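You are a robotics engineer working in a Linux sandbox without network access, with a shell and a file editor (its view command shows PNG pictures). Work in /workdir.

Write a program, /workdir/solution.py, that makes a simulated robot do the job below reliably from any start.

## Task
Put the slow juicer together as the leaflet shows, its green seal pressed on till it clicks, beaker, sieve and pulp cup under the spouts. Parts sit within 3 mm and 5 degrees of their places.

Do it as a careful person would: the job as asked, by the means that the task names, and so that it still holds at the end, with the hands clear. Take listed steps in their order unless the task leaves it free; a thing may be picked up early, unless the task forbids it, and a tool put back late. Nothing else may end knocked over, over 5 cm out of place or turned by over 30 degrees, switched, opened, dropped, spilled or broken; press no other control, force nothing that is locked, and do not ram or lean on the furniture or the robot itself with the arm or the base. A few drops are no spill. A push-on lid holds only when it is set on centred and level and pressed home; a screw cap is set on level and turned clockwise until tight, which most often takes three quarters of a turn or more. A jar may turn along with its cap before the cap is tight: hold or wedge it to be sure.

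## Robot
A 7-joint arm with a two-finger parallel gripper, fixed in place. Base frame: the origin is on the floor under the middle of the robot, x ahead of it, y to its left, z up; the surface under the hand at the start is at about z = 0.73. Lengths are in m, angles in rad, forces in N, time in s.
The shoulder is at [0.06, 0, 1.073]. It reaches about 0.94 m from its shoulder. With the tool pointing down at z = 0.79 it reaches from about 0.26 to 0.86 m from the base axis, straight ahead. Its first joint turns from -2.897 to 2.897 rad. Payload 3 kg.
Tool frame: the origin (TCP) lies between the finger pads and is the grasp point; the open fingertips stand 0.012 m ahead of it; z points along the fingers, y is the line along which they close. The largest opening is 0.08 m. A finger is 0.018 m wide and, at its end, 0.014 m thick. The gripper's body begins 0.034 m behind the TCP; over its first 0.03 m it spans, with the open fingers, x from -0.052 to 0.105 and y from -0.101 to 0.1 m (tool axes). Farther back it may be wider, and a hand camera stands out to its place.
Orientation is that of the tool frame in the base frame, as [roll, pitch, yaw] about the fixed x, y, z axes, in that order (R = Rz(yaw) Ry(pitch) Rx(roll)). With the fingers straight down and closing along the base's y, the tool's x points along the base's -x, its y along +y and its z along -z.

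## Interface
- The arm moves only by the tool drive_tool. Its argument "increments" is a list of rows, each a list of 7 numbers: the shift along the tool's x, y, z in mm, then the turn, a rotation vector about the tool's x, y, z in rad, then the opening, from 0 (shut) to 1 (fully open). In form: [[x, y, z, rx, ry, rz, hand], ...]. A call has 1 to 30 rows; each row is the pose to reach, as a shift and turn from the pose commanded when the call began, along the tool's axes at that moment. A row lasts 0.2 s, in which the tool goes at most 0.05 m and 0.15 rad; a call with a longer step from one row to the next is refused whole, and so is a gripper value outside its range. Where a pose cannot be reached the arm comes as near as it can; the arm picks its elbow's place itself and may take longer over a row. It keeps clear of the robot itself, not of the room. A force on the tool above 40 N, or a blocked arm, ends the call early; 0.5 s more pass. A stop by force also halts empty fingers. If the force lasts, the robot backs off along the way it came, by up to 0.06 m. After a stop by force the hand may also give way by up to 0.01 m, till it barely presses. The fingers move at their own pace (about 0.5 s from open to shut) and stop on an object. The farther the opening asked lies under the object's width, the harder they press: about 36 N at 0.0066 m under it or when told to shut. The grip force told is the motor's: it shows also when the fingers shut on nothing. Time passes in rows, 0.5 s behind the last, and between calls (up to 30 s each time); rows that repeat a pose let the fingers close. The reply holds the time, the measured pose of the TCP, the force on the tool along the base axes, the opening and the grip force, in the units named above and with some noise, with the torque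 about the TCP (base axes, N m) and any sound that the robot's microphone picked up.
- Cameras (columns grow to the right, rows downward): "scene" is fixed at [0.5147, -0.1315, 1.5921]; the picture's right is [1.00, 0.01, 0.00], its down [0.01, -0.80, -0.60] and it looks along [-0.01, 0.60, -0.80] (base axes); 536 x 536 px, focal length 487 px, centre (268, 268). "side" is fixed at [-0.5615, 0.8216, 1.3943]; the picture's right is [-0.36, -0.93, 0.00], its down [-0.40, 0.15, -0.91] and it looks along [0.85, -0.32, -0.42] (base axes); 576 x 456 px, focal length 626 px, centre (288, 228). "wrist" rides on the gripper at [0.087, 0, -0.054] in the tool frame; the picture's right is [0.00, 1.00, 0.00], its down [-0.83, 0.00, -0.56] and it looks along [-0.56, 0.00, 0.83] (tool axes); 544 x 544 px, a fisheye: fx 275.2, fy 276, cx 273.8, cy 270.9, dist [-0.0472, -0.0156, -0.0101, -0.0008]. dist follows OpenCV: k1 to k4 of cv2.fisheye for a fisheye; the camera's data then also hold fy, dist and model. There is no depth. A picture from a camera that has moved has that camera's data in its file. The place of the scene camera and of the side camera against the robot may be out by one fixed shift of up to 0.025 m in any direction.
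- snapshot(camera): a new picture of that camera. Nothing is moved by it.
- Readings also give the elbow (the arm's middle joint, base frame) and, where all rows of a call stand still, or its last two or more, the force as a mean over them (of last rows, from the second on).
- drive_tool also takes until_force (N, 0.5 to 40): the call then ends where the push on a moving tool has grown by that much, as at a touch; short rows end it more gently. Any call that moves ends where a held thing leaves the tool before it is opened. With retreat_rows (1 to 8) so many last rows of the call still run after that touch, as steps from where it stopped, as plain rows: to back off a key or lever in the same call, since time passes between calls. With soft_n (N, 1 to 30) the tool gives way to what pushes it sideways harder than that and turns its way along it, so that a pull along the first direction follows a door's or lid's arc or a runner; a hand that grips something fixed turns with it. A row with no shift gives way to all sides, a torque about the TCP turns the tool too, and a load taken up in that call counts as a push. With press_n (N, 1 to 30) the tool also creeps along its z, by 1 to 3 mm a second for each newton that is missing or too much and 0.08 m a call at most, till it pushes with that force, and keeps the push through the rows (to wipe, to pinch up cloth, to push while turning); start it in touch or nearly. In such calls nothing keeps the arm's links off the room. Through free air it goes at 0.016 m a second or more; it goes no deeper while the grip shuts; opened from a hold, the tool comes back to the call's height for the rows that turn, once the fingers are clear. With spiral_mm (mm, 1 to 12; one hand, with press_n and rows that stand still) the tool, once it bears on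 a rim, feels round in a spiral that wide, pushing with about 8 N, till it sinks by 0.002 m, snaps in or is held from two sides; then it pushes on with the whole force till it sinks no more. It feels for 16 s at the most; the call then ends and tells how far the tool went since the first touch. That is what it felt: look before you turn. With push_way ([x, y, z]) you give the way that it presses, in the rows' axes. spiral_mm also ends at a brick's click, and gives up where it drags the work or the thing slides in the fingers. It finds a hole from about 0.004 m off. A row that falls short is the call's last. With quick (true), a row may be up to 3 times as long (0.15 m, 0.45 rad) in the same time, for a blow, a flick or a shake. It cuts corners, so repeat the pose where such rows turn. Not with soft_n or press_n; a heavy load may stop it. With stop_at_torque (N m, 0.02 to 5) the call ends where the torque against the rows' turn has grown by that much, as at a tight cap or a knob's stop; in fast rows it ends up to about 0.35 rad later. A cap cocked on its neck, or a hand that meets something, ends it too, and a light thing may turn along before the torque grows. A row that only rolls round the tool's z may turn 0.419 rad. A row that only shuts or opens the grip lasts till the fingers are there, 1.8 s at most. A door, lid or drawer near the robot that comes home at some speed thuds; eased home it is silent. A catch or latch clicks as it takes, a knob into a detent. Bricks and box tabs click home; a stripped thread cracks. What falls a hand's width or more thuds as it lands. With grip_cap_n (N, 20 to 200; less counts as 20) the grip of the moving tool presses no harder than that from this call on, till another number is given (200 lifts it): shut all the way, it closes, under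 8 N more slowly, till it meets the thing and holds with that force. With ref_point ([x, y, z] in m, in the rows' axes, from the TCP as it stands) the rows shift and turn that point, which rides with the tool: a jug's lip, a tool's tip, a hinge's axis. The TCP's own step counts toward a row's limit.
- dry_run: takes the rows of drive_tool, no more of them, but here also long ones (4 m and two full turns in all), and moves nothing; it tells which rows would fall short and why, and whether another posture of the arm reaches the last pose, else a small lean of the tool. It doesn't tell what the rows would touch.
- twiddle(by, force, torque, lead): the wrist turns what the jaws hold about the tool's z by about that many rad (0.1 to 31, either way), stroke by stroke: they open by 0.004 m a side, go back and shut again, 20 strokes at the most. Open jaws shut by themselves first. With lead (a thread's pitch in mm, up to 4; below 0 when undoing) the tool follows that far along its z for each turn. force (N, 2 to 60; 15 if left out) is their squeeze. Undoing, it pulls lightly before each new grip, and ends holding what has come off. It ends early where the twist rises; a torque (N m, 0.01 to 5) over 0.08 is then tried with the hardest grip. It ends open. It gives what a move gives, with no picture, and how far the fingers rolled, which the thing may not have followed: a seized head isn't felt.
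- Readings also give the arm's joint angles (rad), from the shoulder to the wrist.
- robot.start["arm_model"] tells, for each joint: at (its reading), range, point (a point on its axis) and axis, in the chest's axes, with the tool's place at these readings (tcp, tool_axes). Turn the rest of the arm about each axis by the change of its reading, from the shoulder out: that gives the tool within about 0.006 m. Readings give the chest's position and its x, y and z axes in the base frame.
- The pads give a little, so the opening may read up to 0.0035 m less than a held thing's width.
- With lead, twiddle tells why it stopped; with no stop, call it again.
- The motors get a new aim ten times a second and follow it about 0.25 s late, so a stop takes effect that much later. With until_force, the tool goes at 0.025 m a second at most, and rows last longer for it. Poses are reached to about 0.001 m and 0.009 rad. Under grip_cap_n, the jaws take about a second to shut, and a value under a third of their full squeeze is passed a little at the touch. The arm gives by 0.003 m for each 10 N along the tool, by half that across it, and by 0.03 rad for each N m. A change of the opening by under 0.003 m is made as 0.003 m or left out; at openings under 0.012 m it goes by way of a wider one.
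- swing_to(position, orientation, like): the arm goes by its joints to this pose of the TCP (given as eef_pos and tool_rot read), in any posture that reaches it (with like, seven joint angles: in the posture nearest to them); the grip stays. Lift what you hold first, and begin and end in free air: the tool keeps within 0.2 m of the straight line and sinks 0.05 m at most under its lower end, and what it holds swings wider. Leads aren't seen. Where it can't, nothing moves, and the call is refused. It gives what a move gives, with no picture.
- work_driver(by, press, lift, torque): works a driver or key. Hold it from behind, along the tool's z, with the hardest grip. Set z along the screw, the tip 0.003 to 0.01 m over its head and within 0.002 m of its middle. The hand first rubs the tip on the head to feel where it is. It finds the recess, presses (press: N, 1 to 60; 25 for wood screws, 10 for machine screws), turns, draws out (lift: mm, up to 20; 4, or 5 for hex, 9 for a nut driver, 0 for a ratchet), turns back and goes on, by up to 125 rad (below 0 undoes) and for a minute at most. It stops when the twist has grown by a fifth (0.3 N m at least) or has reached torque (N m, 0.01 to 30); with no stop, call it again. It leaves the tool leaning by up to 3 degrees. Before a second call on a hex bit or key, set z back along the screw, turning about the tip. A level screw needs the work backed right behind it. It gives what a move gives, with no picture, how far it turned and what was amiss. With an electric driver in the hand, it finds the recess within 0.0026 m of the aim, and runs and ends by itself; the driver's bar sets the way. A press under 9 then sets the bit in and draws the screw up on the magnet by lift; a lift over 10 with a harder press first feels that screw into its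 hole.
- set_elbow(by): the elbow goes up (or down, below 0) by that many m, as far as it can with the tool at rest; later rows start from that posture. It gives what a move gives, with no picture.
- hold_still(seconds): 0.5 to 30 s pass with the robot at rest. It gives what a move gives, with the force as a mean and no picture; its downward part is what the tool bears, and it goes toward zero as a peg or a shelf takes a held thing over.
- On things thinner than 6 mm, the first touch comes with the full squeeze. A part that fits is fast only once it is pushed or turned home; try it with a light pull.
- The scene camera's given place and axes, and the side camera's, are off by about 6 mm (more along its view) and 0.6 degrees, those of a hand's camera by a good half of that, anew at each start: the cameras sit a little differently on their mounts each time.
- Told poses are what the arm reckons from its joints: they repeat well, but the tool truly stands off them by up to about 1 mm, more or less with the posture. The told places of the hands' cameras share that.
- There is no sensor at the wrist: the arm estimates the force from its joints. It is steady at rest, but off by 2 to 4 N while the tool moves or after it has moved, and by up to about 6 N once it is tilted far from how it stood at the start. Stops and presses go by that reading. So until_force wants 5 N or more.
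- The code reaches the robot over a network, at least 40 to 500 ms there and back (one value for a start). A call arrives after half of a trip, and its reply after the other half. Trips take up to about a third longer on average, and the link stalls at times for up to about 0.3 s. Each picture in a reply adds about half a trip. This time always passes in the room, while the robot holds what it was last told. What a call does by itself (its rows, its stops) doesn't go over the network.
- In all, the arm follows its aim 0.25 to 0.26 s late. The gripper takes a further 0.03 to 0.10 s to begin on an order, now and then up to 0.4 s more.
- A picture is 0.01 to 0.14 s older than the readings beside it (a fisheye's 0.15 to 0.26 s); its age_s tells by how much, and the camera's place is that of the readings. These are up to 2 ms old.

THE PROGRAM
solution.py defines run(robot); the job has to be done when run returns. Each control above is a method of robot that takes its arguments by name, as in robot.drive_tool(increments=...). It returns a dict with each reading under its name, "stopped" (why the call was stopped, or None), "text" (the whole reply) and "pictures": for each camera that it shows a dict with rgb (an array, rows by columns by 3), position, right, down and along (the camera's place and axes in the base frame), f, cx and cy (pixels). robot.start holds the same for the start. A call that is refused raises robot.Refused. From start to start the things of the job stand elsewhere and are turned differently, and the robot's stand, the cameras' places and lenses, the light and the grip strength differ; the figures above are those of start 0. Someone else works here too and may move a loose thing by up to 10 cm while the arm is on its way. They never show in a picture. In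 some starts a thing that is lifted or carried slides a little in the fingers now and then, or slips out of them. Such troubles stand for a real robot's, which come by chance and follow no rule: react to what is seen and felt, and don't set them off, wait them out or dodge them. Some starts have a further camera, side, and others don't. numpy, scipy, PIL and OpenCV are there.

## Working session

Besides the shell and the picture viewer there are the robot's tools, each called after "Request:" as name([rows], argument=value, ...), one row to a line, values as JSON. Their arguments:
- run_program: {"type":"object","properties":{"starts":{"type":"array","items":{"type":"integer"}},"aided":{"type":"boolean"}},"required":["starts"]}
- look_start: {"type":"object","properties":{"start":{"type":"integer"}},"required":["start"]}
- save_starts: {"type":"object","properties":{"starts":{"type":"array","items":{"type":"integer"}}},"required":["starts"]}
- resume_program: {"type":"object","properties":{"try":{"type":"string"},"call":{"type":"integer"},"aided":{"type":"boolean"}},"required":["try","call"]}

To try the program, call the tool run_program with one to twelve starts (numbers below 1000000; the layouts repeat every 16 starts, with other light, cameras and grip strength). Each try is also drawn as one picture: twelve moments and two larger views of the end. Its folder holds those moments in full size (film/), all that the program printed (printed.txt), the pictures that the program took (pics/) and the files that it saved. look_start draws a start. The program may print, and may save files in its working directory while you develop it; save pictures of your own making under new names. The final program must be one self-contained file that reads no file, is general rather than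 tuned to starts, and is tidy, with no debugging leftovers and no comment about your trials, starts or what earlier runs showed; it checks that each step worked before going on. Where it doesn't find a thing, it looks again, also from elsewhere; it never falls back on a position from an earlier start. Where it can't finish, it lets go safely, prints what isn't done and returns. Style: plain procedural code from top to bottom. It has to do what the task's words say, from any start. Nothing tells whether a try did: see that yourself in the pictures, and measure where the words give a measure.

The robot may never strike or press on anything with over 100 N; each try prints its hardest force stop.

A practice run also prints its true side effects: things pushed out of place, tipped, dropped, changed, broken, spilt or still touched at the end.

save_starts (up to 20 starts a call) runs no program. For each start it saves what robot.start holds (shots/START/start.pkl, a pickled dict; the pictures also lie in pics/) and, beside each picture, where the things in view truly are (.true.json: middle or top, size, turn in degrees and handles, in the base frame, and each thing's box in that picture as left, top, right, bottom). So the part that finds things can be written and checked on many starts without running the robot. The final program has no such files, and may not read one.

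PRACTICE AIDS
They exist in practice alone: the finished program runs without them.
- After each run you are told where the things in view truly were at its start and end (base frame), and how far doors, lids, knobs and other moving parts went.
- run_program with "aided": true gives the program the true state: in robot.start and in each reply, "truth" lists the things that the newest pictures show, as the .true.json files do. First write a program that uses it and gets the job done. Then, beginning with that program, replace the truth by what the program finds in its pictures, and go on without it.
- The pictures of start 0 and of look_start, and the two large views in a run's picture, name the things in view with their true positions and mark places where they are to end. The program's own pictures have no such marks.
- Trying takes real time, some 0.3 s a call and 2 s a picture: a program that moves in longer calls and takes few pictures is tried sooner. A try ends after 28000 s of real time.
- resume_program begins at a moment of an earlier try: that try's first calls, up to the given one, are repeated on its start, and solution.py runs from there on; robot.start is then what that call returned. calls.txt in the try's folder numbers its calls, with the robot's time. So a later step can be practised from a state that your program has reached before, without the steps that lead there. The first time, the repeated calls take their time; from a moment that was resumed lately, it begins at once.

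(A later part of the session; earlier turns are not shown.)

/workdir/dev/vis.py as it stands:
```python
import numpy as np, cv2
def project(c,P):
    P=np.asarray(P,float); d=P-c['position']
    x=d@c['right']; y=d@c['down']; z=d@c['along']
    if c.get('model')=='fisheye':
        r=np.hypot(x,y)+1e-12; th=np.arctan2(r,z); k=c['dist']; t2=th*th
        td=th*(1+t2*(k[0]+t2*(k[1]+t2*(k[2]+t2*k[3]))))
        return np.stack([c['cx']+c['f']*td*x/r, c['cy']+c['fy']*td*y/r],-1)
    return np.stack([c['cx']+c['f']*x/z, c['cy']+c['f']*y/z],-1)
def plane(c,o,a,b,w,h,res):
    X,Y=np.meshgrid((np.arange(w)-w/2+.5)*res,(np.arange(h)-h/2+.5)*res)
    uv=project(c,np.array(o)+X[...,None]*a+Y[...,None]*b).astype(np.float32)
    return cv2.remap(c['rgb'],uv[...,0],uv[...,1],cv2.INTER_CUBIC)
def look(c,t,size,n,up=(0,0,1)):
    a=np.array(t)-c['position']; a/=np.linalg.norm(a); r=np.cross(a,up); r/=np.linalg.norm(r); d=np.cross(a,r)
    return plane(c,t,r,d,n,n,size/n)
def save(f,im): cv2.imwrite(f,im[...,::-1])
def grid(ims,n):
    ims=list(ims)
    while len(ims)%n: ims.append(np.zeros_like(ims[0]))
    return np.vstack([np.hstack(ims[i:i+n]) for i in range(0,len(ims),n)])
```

View /tmp/a.png

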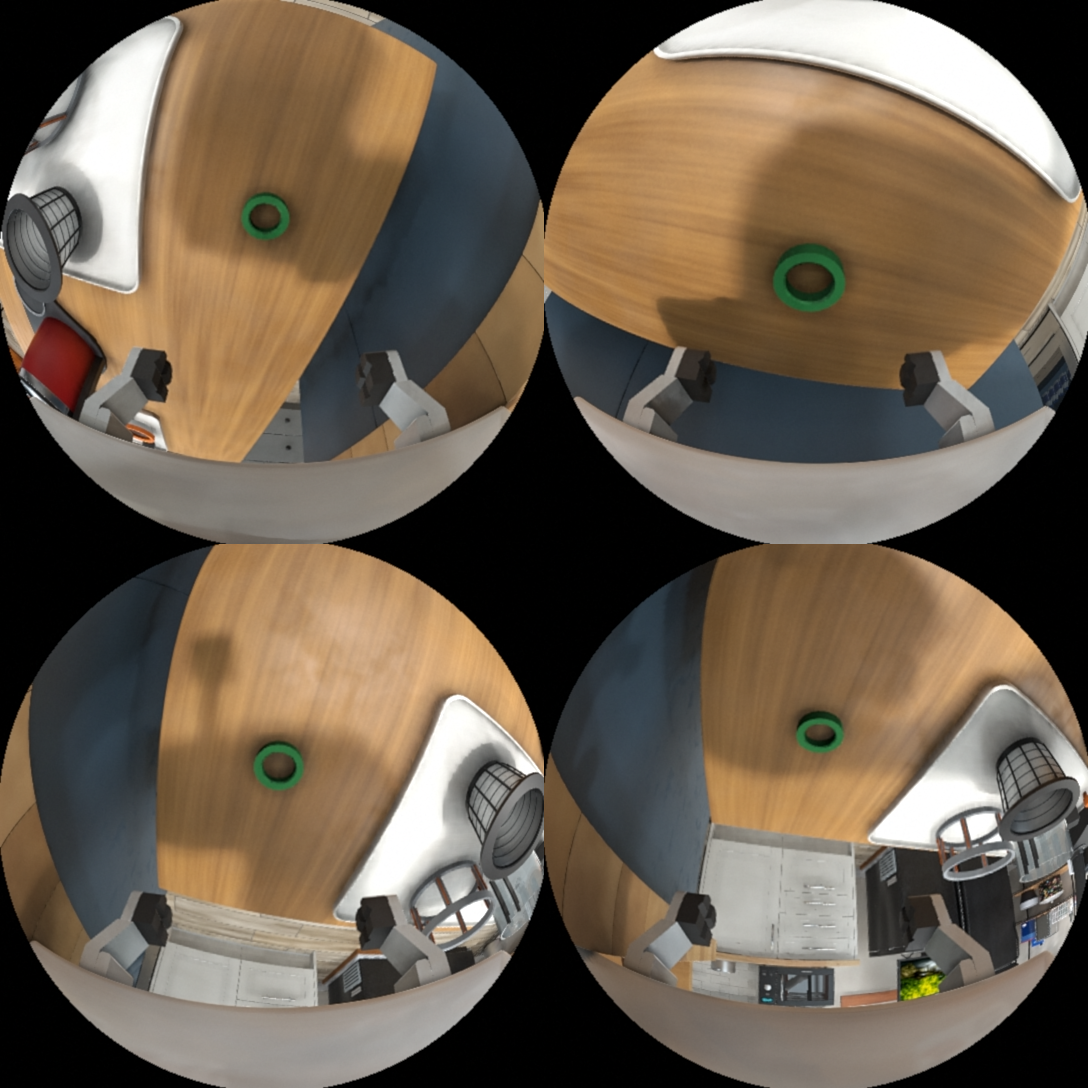

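```bash
cd /workdir; python3 -c "
import sys; sys.path.insert(0,'dev')
from vis import *; import pickle
P,T=pickle.load(open('runs/005_start14/parts.pkl','rb'))
def sheet(f,idx,size,n=500,cols=3):
    save(f,grid([look(P[i],P[i]['t'],size,n) for i in idx],cols))
sheet('/tmp/a.png',[0,1,2,3,4,6],0.30)
sheet('/tmp/b.png',[7,8,9,10,11,13],0.18)
"
```

```text
(no output)
```

View /tmp/a.png

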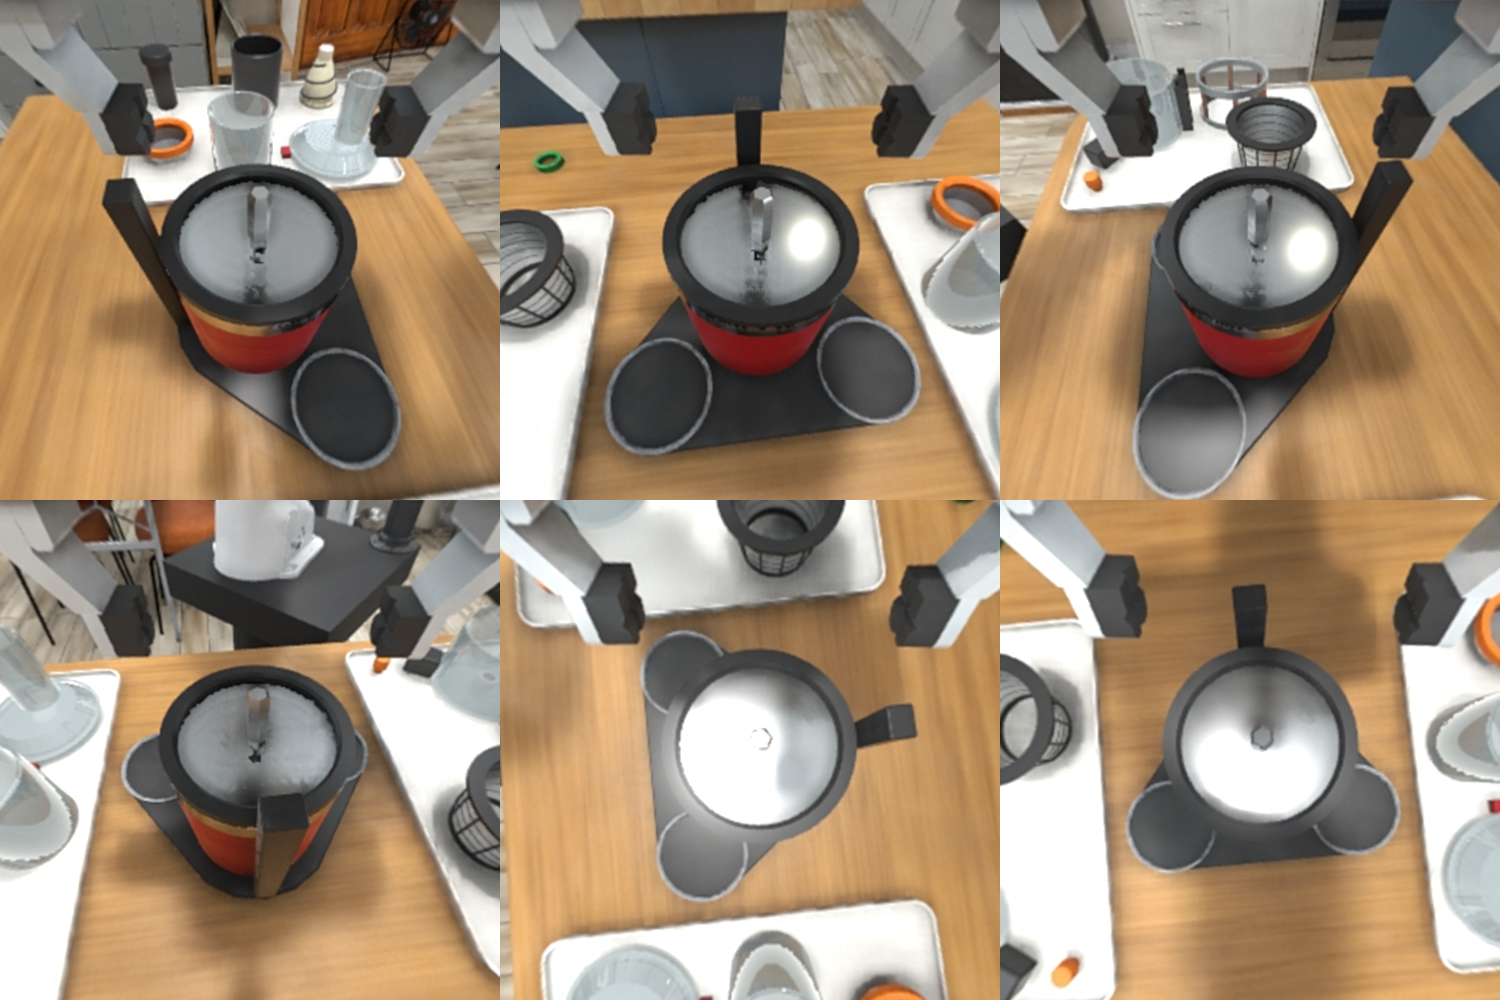

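View /tmp/b.png

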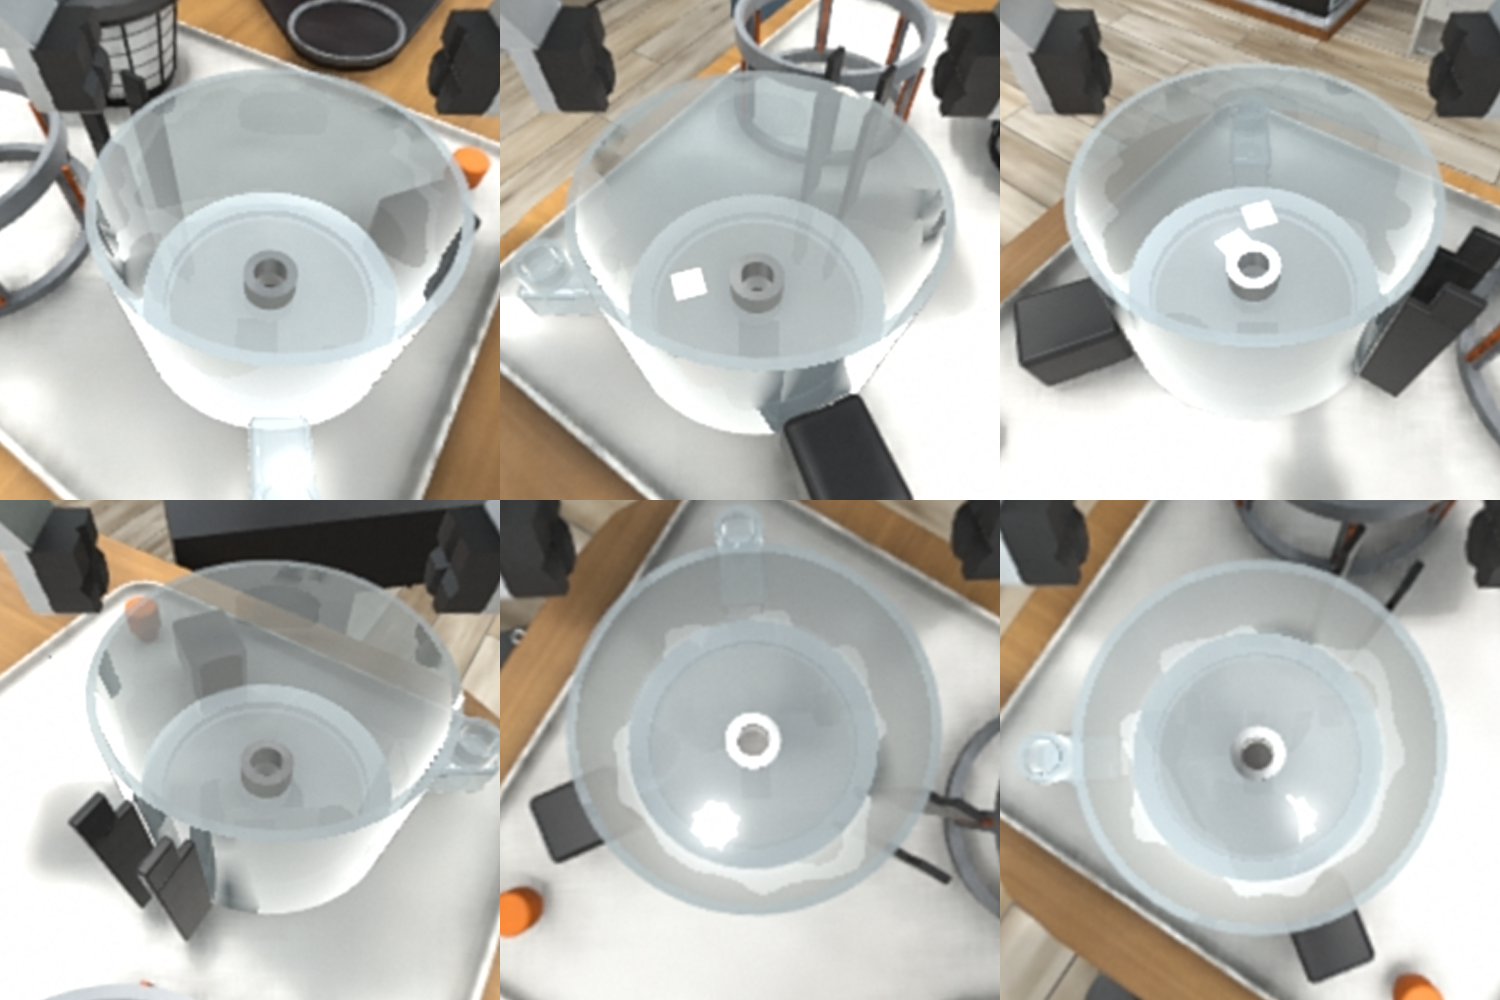

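```bash
cd /workdir; python3 -c "
import sys; sys.path.insert(0,'dev')
from vis import *; import pickle
P,T=pickle.load(open('runs/005_start14/parts.pkl','rb'))
def sheet(f,idx,n=375,cols=4):
    save(f,grid([look(P[i],P[i]['t'],s,n) for i,s in idx],cols))
sheet('/tmp/a.png',[(i,.16) for i in [17,18,21,22,24,25,28,29]]+[(i,.05) for i in [14,15,16,32]]+[(i,.13) for i in [35,36,39,40]])
sheet('/tmp/b.png',[(i,.11) for i in [42,43,46,47]]+[(i,.12) for i in [49,54,55,60]]+[(i,.11) for i in [62,63,66,67]]+[(i,.17) for i in [69,72,73,74]])
"
```

```text
(no output)
```

View /tmp/a.png

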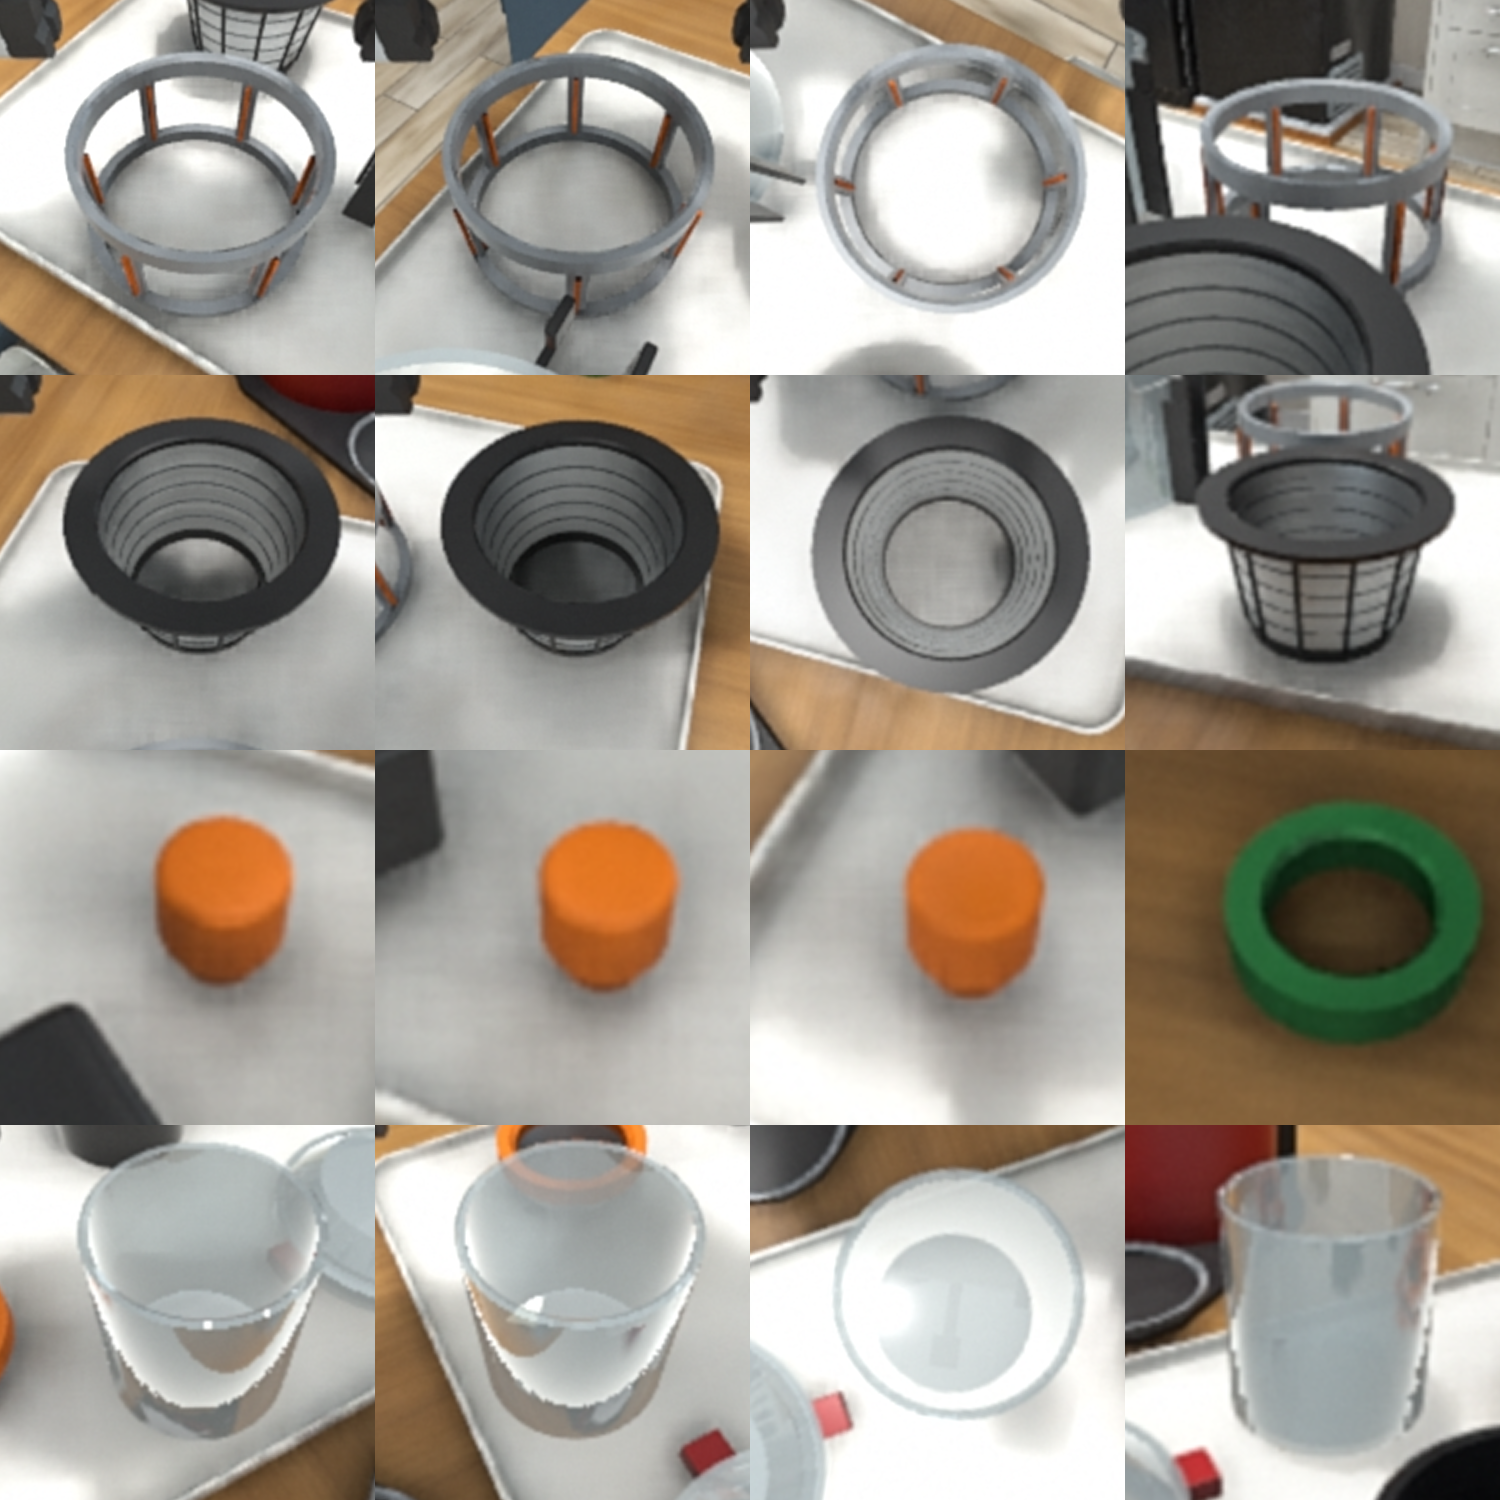

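View /tmp/b.png

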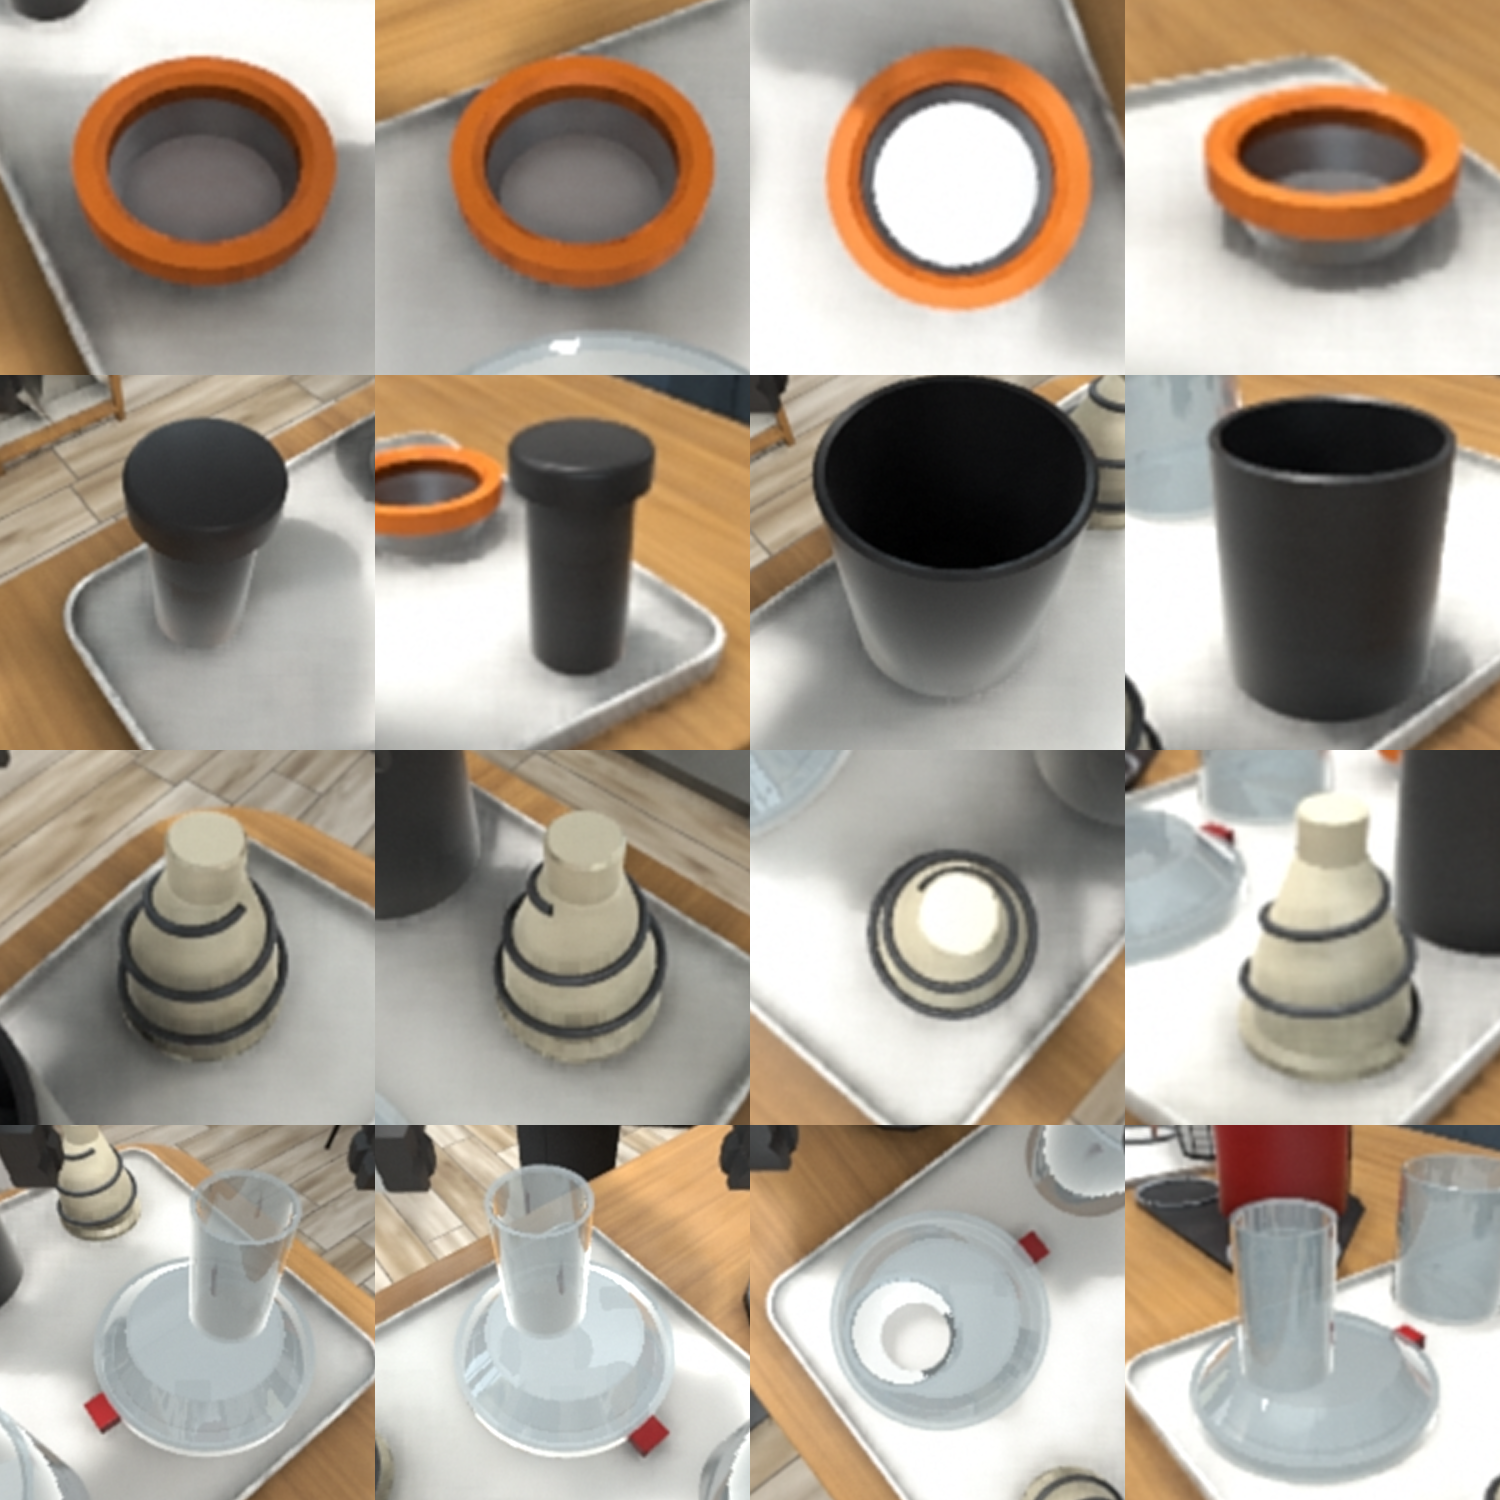

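```bash
cd /workdir; cat > dev/meas.py <<'EOF'
import sys; sys.path.insert(0,'/workdir/dev')
from vis import *; import pickle
from scipy.spatial.transform import Rotation as Rot
from scipy.optimize import least_squares
from scipy.ndimage import map_coordinates
def fix(c,d):
    R=np.column_stack([c['right'],c['down'],c['along']]); u,_,vt=np.linalg.svd(R); R=u@vt
    R2=R@Rot.from_rotvec(d[3:6]).as_matrix()
    return dict(c,position=c['position']+R@d[:3],right=R2[:,0],down=R2[:,1],along=R2[:,2])
def samp(im,uv):
    return np.stack([map_coordinates(im[...,k],[uv[...,1],uv[...,0]],order=1,mode='nearest') for k in range(im.shape[2])],-1)
def circ(x,y,z,r,a): return np.stack([x+r*np.cos(a),y+r*np.sin(a),z+0*a],-1)
def edges(c,uv,n,rng,sign=0):
    if 'sm' not in c: c['sm']=cv2.GaussianBlur(c['rgb'].astype(np.float32),(0,0),0.7)
    s=np.arange(-rng-1,rng+1.01,0.25)
    v=samp(c['sm'],uv[:,None]+n[:,None]*s[None,:,None])
    g=v[:,4:]-v[:,:-4]; s=s[2:-2]
    g=np.linalg.norm(g,axis=-1) if sign==0 else sign*g.sum(-1)/1.73
    k=np.argmax(g[:,1:-1],1)+1; i=np.arange(len(k))
    a,b,cc=g[i,k-1],g[i,k],g[i,k+1]
    off=np.clip(0.5*(a-cc)/np.minimum(a-2*b+cc,-1e-6),-1,1)
    ok=(b>=a)&(b>=cc)&(b>3)
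    return uv+n*(s[k]+off*.25)[:,None],ok
def fit(P,items,x0,model,rngs=(10,6,4,3,2,2),prior=None):
    """items: (pic index, circle key, side, sign); model(x)->(delta,{key:(x,y,z,r)})"""
    x=np.array(x0,float)
    for rng in rngs:
        d,C=model(x); obs=[]
        for i,key,side,sign in items:
            c=fix(P[i],d); cx,cy,cz,r=C[key]
            a=np.linspace(0,2*np.pi,72,endpoint=False)
            pts=circ(cx,cy,cz,r,a); f=((c['position']-pts)[:,:2]*np.c_[np.cos(a),np.sin(a)]).sum(1)/np.linalg.norm(c['position']-pts,axis=1)
            if side=='far': a=a[f<-0.03]
            if side=='near': a=a[f>0.03]
            if len(a)==0: continue
            uv=project(c,circ(cx,cy,cz,r,a)); t=project(c,circ(cx,cy,cz,r,a+1e-3))-uv; t/=np.linalg.norm(t,axis=1)[:,None]
            n=np.c_[t[:,1],-t[:,0]]; o=project(c,circ(cx,cy,cz,r+1e-4,a))-uv; n*=np.sign((n*o).sum(1))[:,None]
            e,ok=edges(P[i],uv,n,rng,sign)
            obs.append((i,key,a[ok],e[ok],n[ok]))
        def res(x):
            d,C=model(x); cams={i:fix(P[i],d) for i in {o[0] for o in obs}}
            r=[((project(cams[i],circ(*C[key],a))-e)*n).sum(1) for i,key,a,e,n in obs]
            if prior is not None: r.append(prior(x))
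            return np.concatenate(r)
        s=least_squares(res,x,loss='cauchy',f_scale=max(.4,rng/4),x_scale=1e-3); x=s.x
    print('med res',np.median(abs(s.fun)),len(s.fun))
    return x
EOF
cat > /tmp/m1.py <<'EOF'
import sys; sys.path.insert(0,'/workdir/dev')
from meas import *
P,T=pickle.load(open('runs/005_start14/parts.pkl','rb'))
np.set_printoptions(precision=2,suppress=True,linewidth=200)
names=['juicer strainer','froth sieve','pulp cup','green seal','fruit pusher','wiper frame']
x0=[0]*6
for n in names: t=T[n]; x0+=[*t['centre'][:2],t['foot_top_z'][1],t['size'][0]/2]
def model(x): return x[:6],{n:x[6+4*k:10+4*k] for k,n in enumerate(names)}
items=[(i,c['name'],'far',0) for i,c in enumerate(P) if c['name'] in names]
x=fit(P,items,x0,model,rngs=(12,8,5,3,3,2),prior=lambda x:(x-x0)*np.r_[[100]*6,[300]*24])
print(x[:6]*1000); print((x-x0)[6:].reshape(-1,4)*1000); print(x[6:].reshape(-1,4)*1000)
np.save('/tmp/d14.npy',x[:6])
EOF
python3 /tmp/m1.py
```

```text
med res 0.20001653205755845 1873
[ 4.31 -1.97 -2.06  6.24  3.57 -1.91]
[[ 1.19 -0.84 -0.4  -0.11]
 [ 0.5  -0.38 -0.59 -0.23]
 [ 0.63 -0.65 -0.75 -0.28]
 [-0.04 -1.18 -1.41 -5.36]
 [ 0.26  0.07 -2.14 -0.61]
 [ 0.9  -0.04 -0.73 -1.74]]
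[[323.19 469.16 794.6   51.89]
 [672.5  186.62 759.41  36.77]
 [650.63  20.35 815.25  35.72]
 [431.96 634.82 737.59  11.64]
 [757.26 110.07 809.86  21.39]
 [207.9  534.96 789.27  50.26]]
```

```bash
cd /workdir; cat >> dev/meas.py <<'EOF'
U=np.array([1,-1,0])/2**.5; V=np.array([1,1,0])/2**.5; Z=np.array([0,0,1.])
def ruled(c,o,a,b,size,n,step=0.01):
    """plane view with grid; a right, b up"""
    im=plane(c,o,a,-b,n,n,size/n).copy(); ov=im.copy()
    for k in range(-int(size/2/step),int(size/2/step)+1):
        p=int(round(n/2-.5+k*step/size*n)); col=(255,0,255) if k%5==0 else (0,255,255)
        cv2.line(ov,(p,0),(p,n),col,1); cv2.line(ov,(0,p),(n,p),col,1)
        if k%2==0:
            cv2.putText(im,'%d'%round(k*step*1000),(p+1,10),0,.35,(255,255,0),1); cv2.putText(im,'%d'%round(-k*step*1000),(1,p-1),0,.35,(255,255,0),1)
    return cv2.addWeighted(im,.75,ov,.25,0)
EOF
cat > /tmp/m2.py <<'EOF'
import sys; sys.path.insert(0,'/workdir/dev')
from meas import *
P,T=pickle.load(open('runs/005_start14/parts.pkl','rb')); d=np.load('/tmp/d14.npy'); C=[fix(c,d) for c in P]
np.set_printoptions(precision=2,suppress=True,linewidth=200)
m=np.array([.427,.286,0])
save('/tmp/a.png',grid([ruled(C[1],m+Z*.74,U,V,.28,700),ruled(C[6],m+Z*.84,U,V,.22,700),ruled(C[2],m+Z*.82,V,Z,.22,700),ruled(C[0],m+Z*.82,V,Z,.22,700)],2))
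EOF
python3 /tmp/m2.py
```

```text
(no output)
```

View /tmp/a.png

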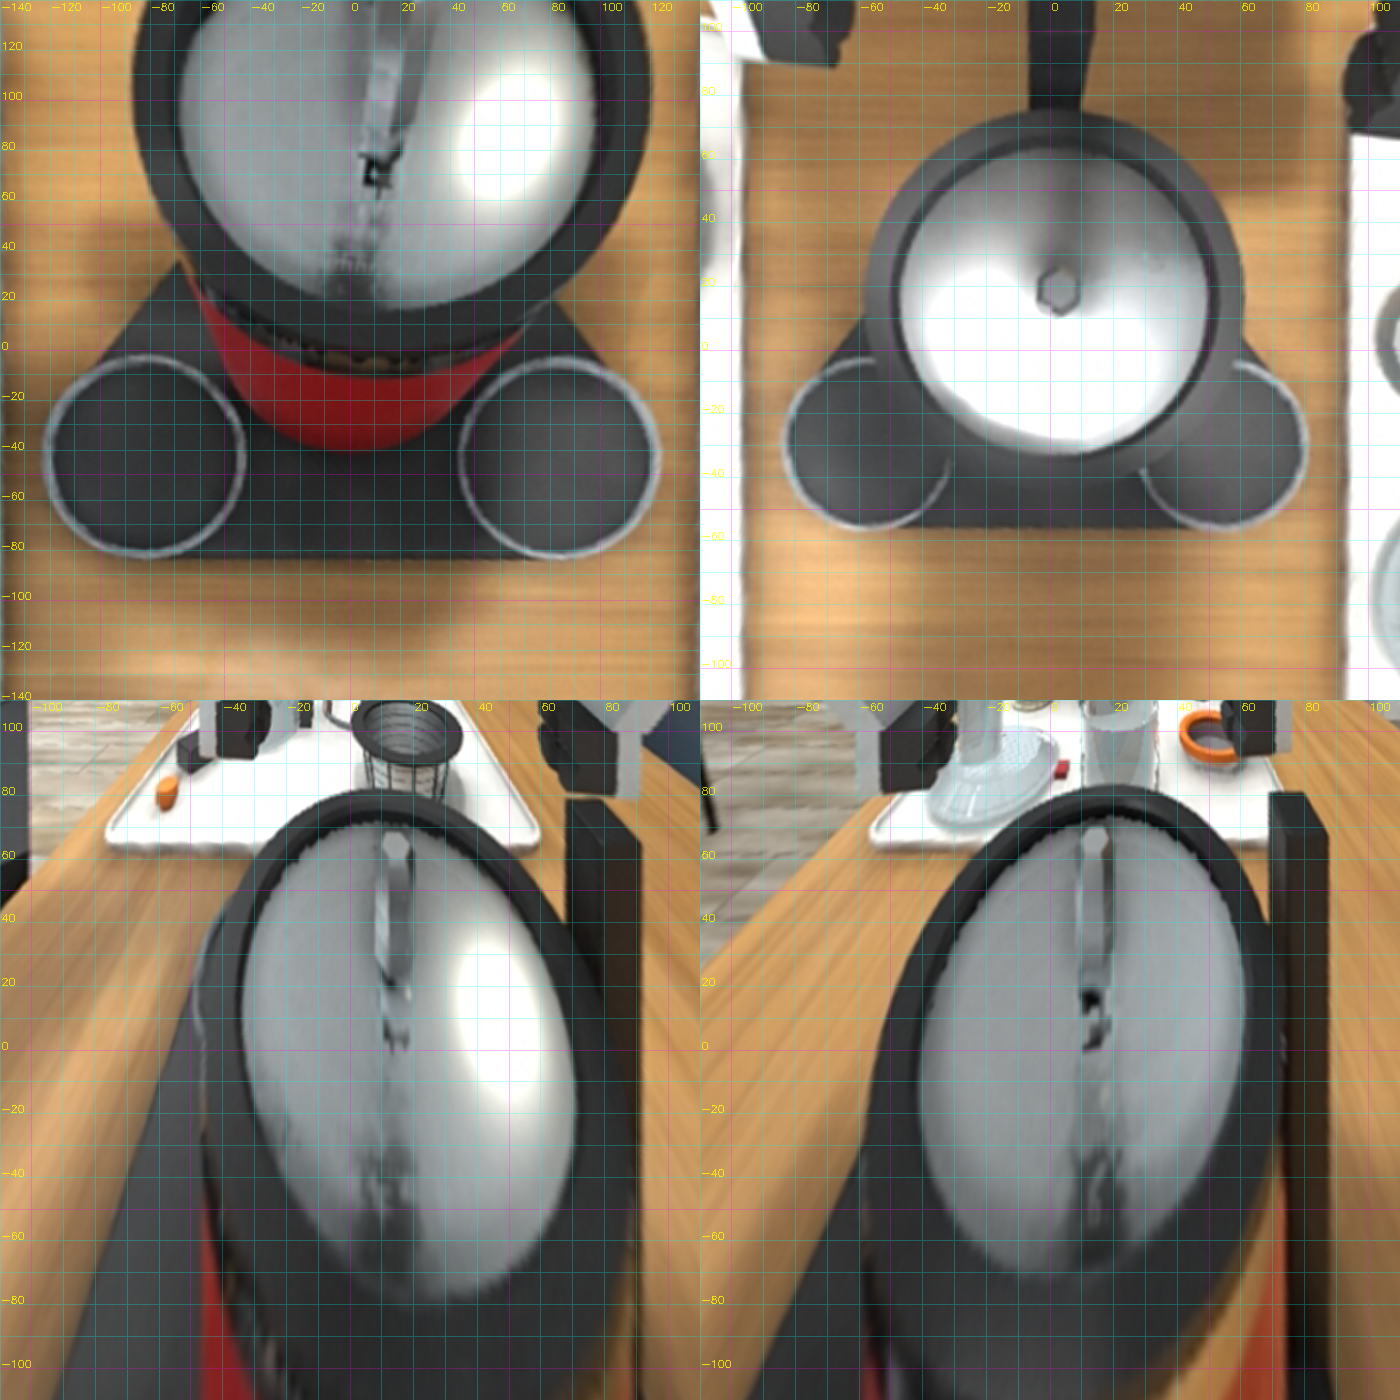

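```bash
cd /workdir; cat > /tmp/m3.py <<'EOF'
import sys; sys.path.insert(0,'/workdir/dev')
from meas import *
P,T=pickle.load(open('runs/005_start14/parts.pkl','rb')); d=np.load('/tmp/d14.npy'); C=[fix(c,d) for c in P]
np.set_printoptions(precision=2,suppress=True,linewidth=200)
def one(label,idx,o,z,r,side,sign=0,rngs=(6,4,3,2,2)):
    x=fit(P,[(i,0,side,sign) for i in idx],[o[0],o[1],z,r],lambda x:(d,{0:x}),rngs=rngs)
    q=np.r_[x[:2]-o[:2],0]
    print('   ',label,'du,dv %.1f %.1f z %.1f r %.1f'%(q@U*1000,q@V*1000,x[2]*1000,x[3]*1000))
m=np.array([.427,.286,0])+V*.014
I=range(7)
one('motor outer far',I,m,.847,.057,'far')
one('motor disc far',I,m,.84,.049,'far',-1)
one('motor disc near',I,m,.847,.049,'near',-1)
one('seat L out',[0,1,4,6],m-U*.083-V*.057,.74,.041,'all',-1,(3,2,2))
one('seat L in',[0,1,4,6],m-U*.083-V*.057,.74,.038,'all',1,(3,2,2))
one('seat R out',[2,1,4,6,5],m+U*.083-V*.057,.74,.041,'all',-1,(3,2,2))
one('seat R in',[2,1,4,6,5],m+U*.083-V*.057,.74,.038,'all',1,(3,2,2))
b=np.array([.147,.415,0])
save('/tmp/a.png',grid([ruled(C[11],b+Z*.804,U,V,.2,700),ruled(C[13],b+Z*.76,U,V,.2,700),ruled(C[9],b+Z*.76,U,V,.2,700),ruled(C[10],b+Z*.804,U,V,.2,700)],2))
EOF
python3 /tmp/m3.py
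```

```text
med res 0.19416845318745496 342
    motor outer far du,dv 0.9 0.2 z 857.1 r 54.8
med res 0.2974211198205785 357
    motor disc far du,dv 1.0 0.2 z 848.9 r 46.0
med res 0.34833673427431733 68
    motor disc near du,dv 1.4 0.5 z 857.8 r 55.5
med res 0.24248049472270822 236
    seat L out du,dv 1.0 -0.2 z 742.1 r 40.6
med res 0.373493603583989 252
    seat L in du,dv 1.1 -0.3 z 740.8 r 37.1
med res 0.20638598527713542 328
    seat R out du,dv 0.4 -1.0 z 741.6 r 40.7
med res 0.2815260420104563 333
    seat R in du,dv 0.5 -1.3 z 740.1 r 37.3
```

View /tmp/a.png

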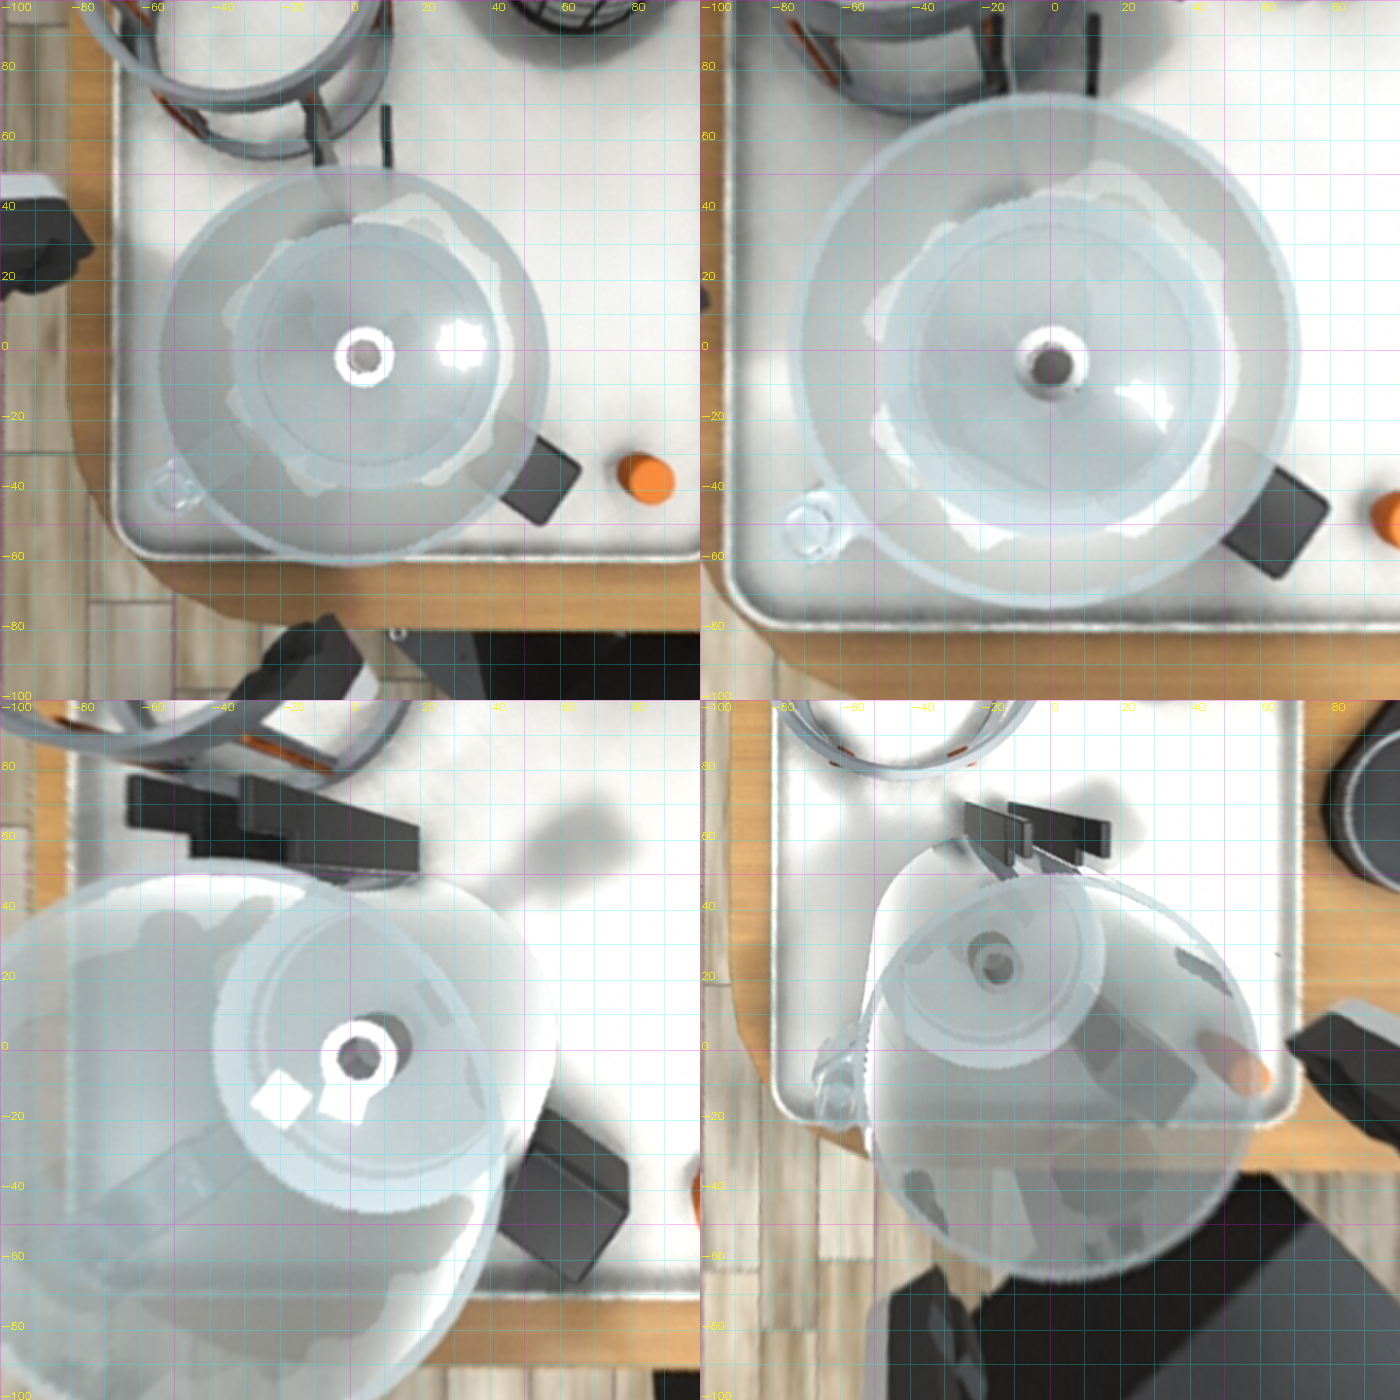

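```bash
cd /workdir; cat > /tmp/hd.py <<'EOF'
import sys; sys.path.insert(0,'/workdir/dev')
from meas import *
P,T=pickle.load(open('runs/005_start14/parts.pkl','rb')); d=np.load('/tmp/d14.npy'); C=[fix(c,d) for c in P]
np.set_printoptions(precision=2,suppress=True,linewidth=200)
def one(label,idx,o,z,r,side,sign=0,rngs=(6,4,3,2,2)):
    x=fit(P,[(i,0,side,sign) for i in idx],[o[0],o[1],z,r],lambda x:(d,{0:x}),rngs=rngs)
    q=np.r_[x[:2]-o[:2],0]
    print('   ',label,'du,dv %.1f %.1f z %.1f r %.1f'%(q@U*1000,q@V*1000,x[2]*1000,x[3]*1000))
def side(i,o,size,n,step=0.01):
    a=o-C[i]['position']; a[2]=0; a/=np.linalg.norm(a)
    return ruled(C[i],o,np.cross(a,Z),Z,size,n,step)
EOF
cat > /tmp/m4.py <<'EOF'
exec(open('/tmp/hd.py').read())
b=np.array([.147,.415,0])-V*.0045
I=[7,8,9,10,11,13]
one('bowl rim out',I,b,.80,.0565,'all',0,(8,6,4,3,2))
one('bowl rim in',I,b,.80,.054,'all',0,(3,2,2))
one('hub top',[9,11,13],b,.757,.010,'all',-1,(4,3,2,2))
one('hub hole',[9,11,13],b,.757,.006,'all',1,(3,2,2))
one('floor',I,b,.746,.053,'far',0,(6,4,3,2,2))
o=b+Z*.77
save('/tmp/a.png',grid([ruled(C[9],o+V*.06+U*.011,V,Z,.12,500,.005),ruled(C[7],o+V*.06-U*.011,V,Z,.12,500,.005),ruled(C[10],o+V*.07,U,Z,.12,500,.005),
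  ruled(C[8],o-U*.06-V*.04,(U*83+V*57)/100.7,Z,.1,500,.005),ruled(C[7],b+Z*.768-U*.066-V*.046,U,V,.07,500,.005),ruled(C[13],b+Z*.768-U*.066-V*.046,U,V,.07,500,.005)],3))
EOF
python3 /tmp/m4.py
```

```text
med res 0.24760276460846042 389
    bowl rim out du,dv 0.1 0.5 z 808.4 r 55.8
med res 0.6481258947801077 296
    bowl rim in du,dv -0.1 0.4 z 803.8 r 54.4
med res 0.23634538254087098 183
    hub top du,dv 0.4 0.5 z 756.0 r 11.2
med res 0.22362404937050157 214
    hub hole du,dv 0.1 0.5 z 755.2 r 6.3
med res 0.27622424037049365 312
    floor du,dv 0.1 0.6 z 744.1 r 52.7
```

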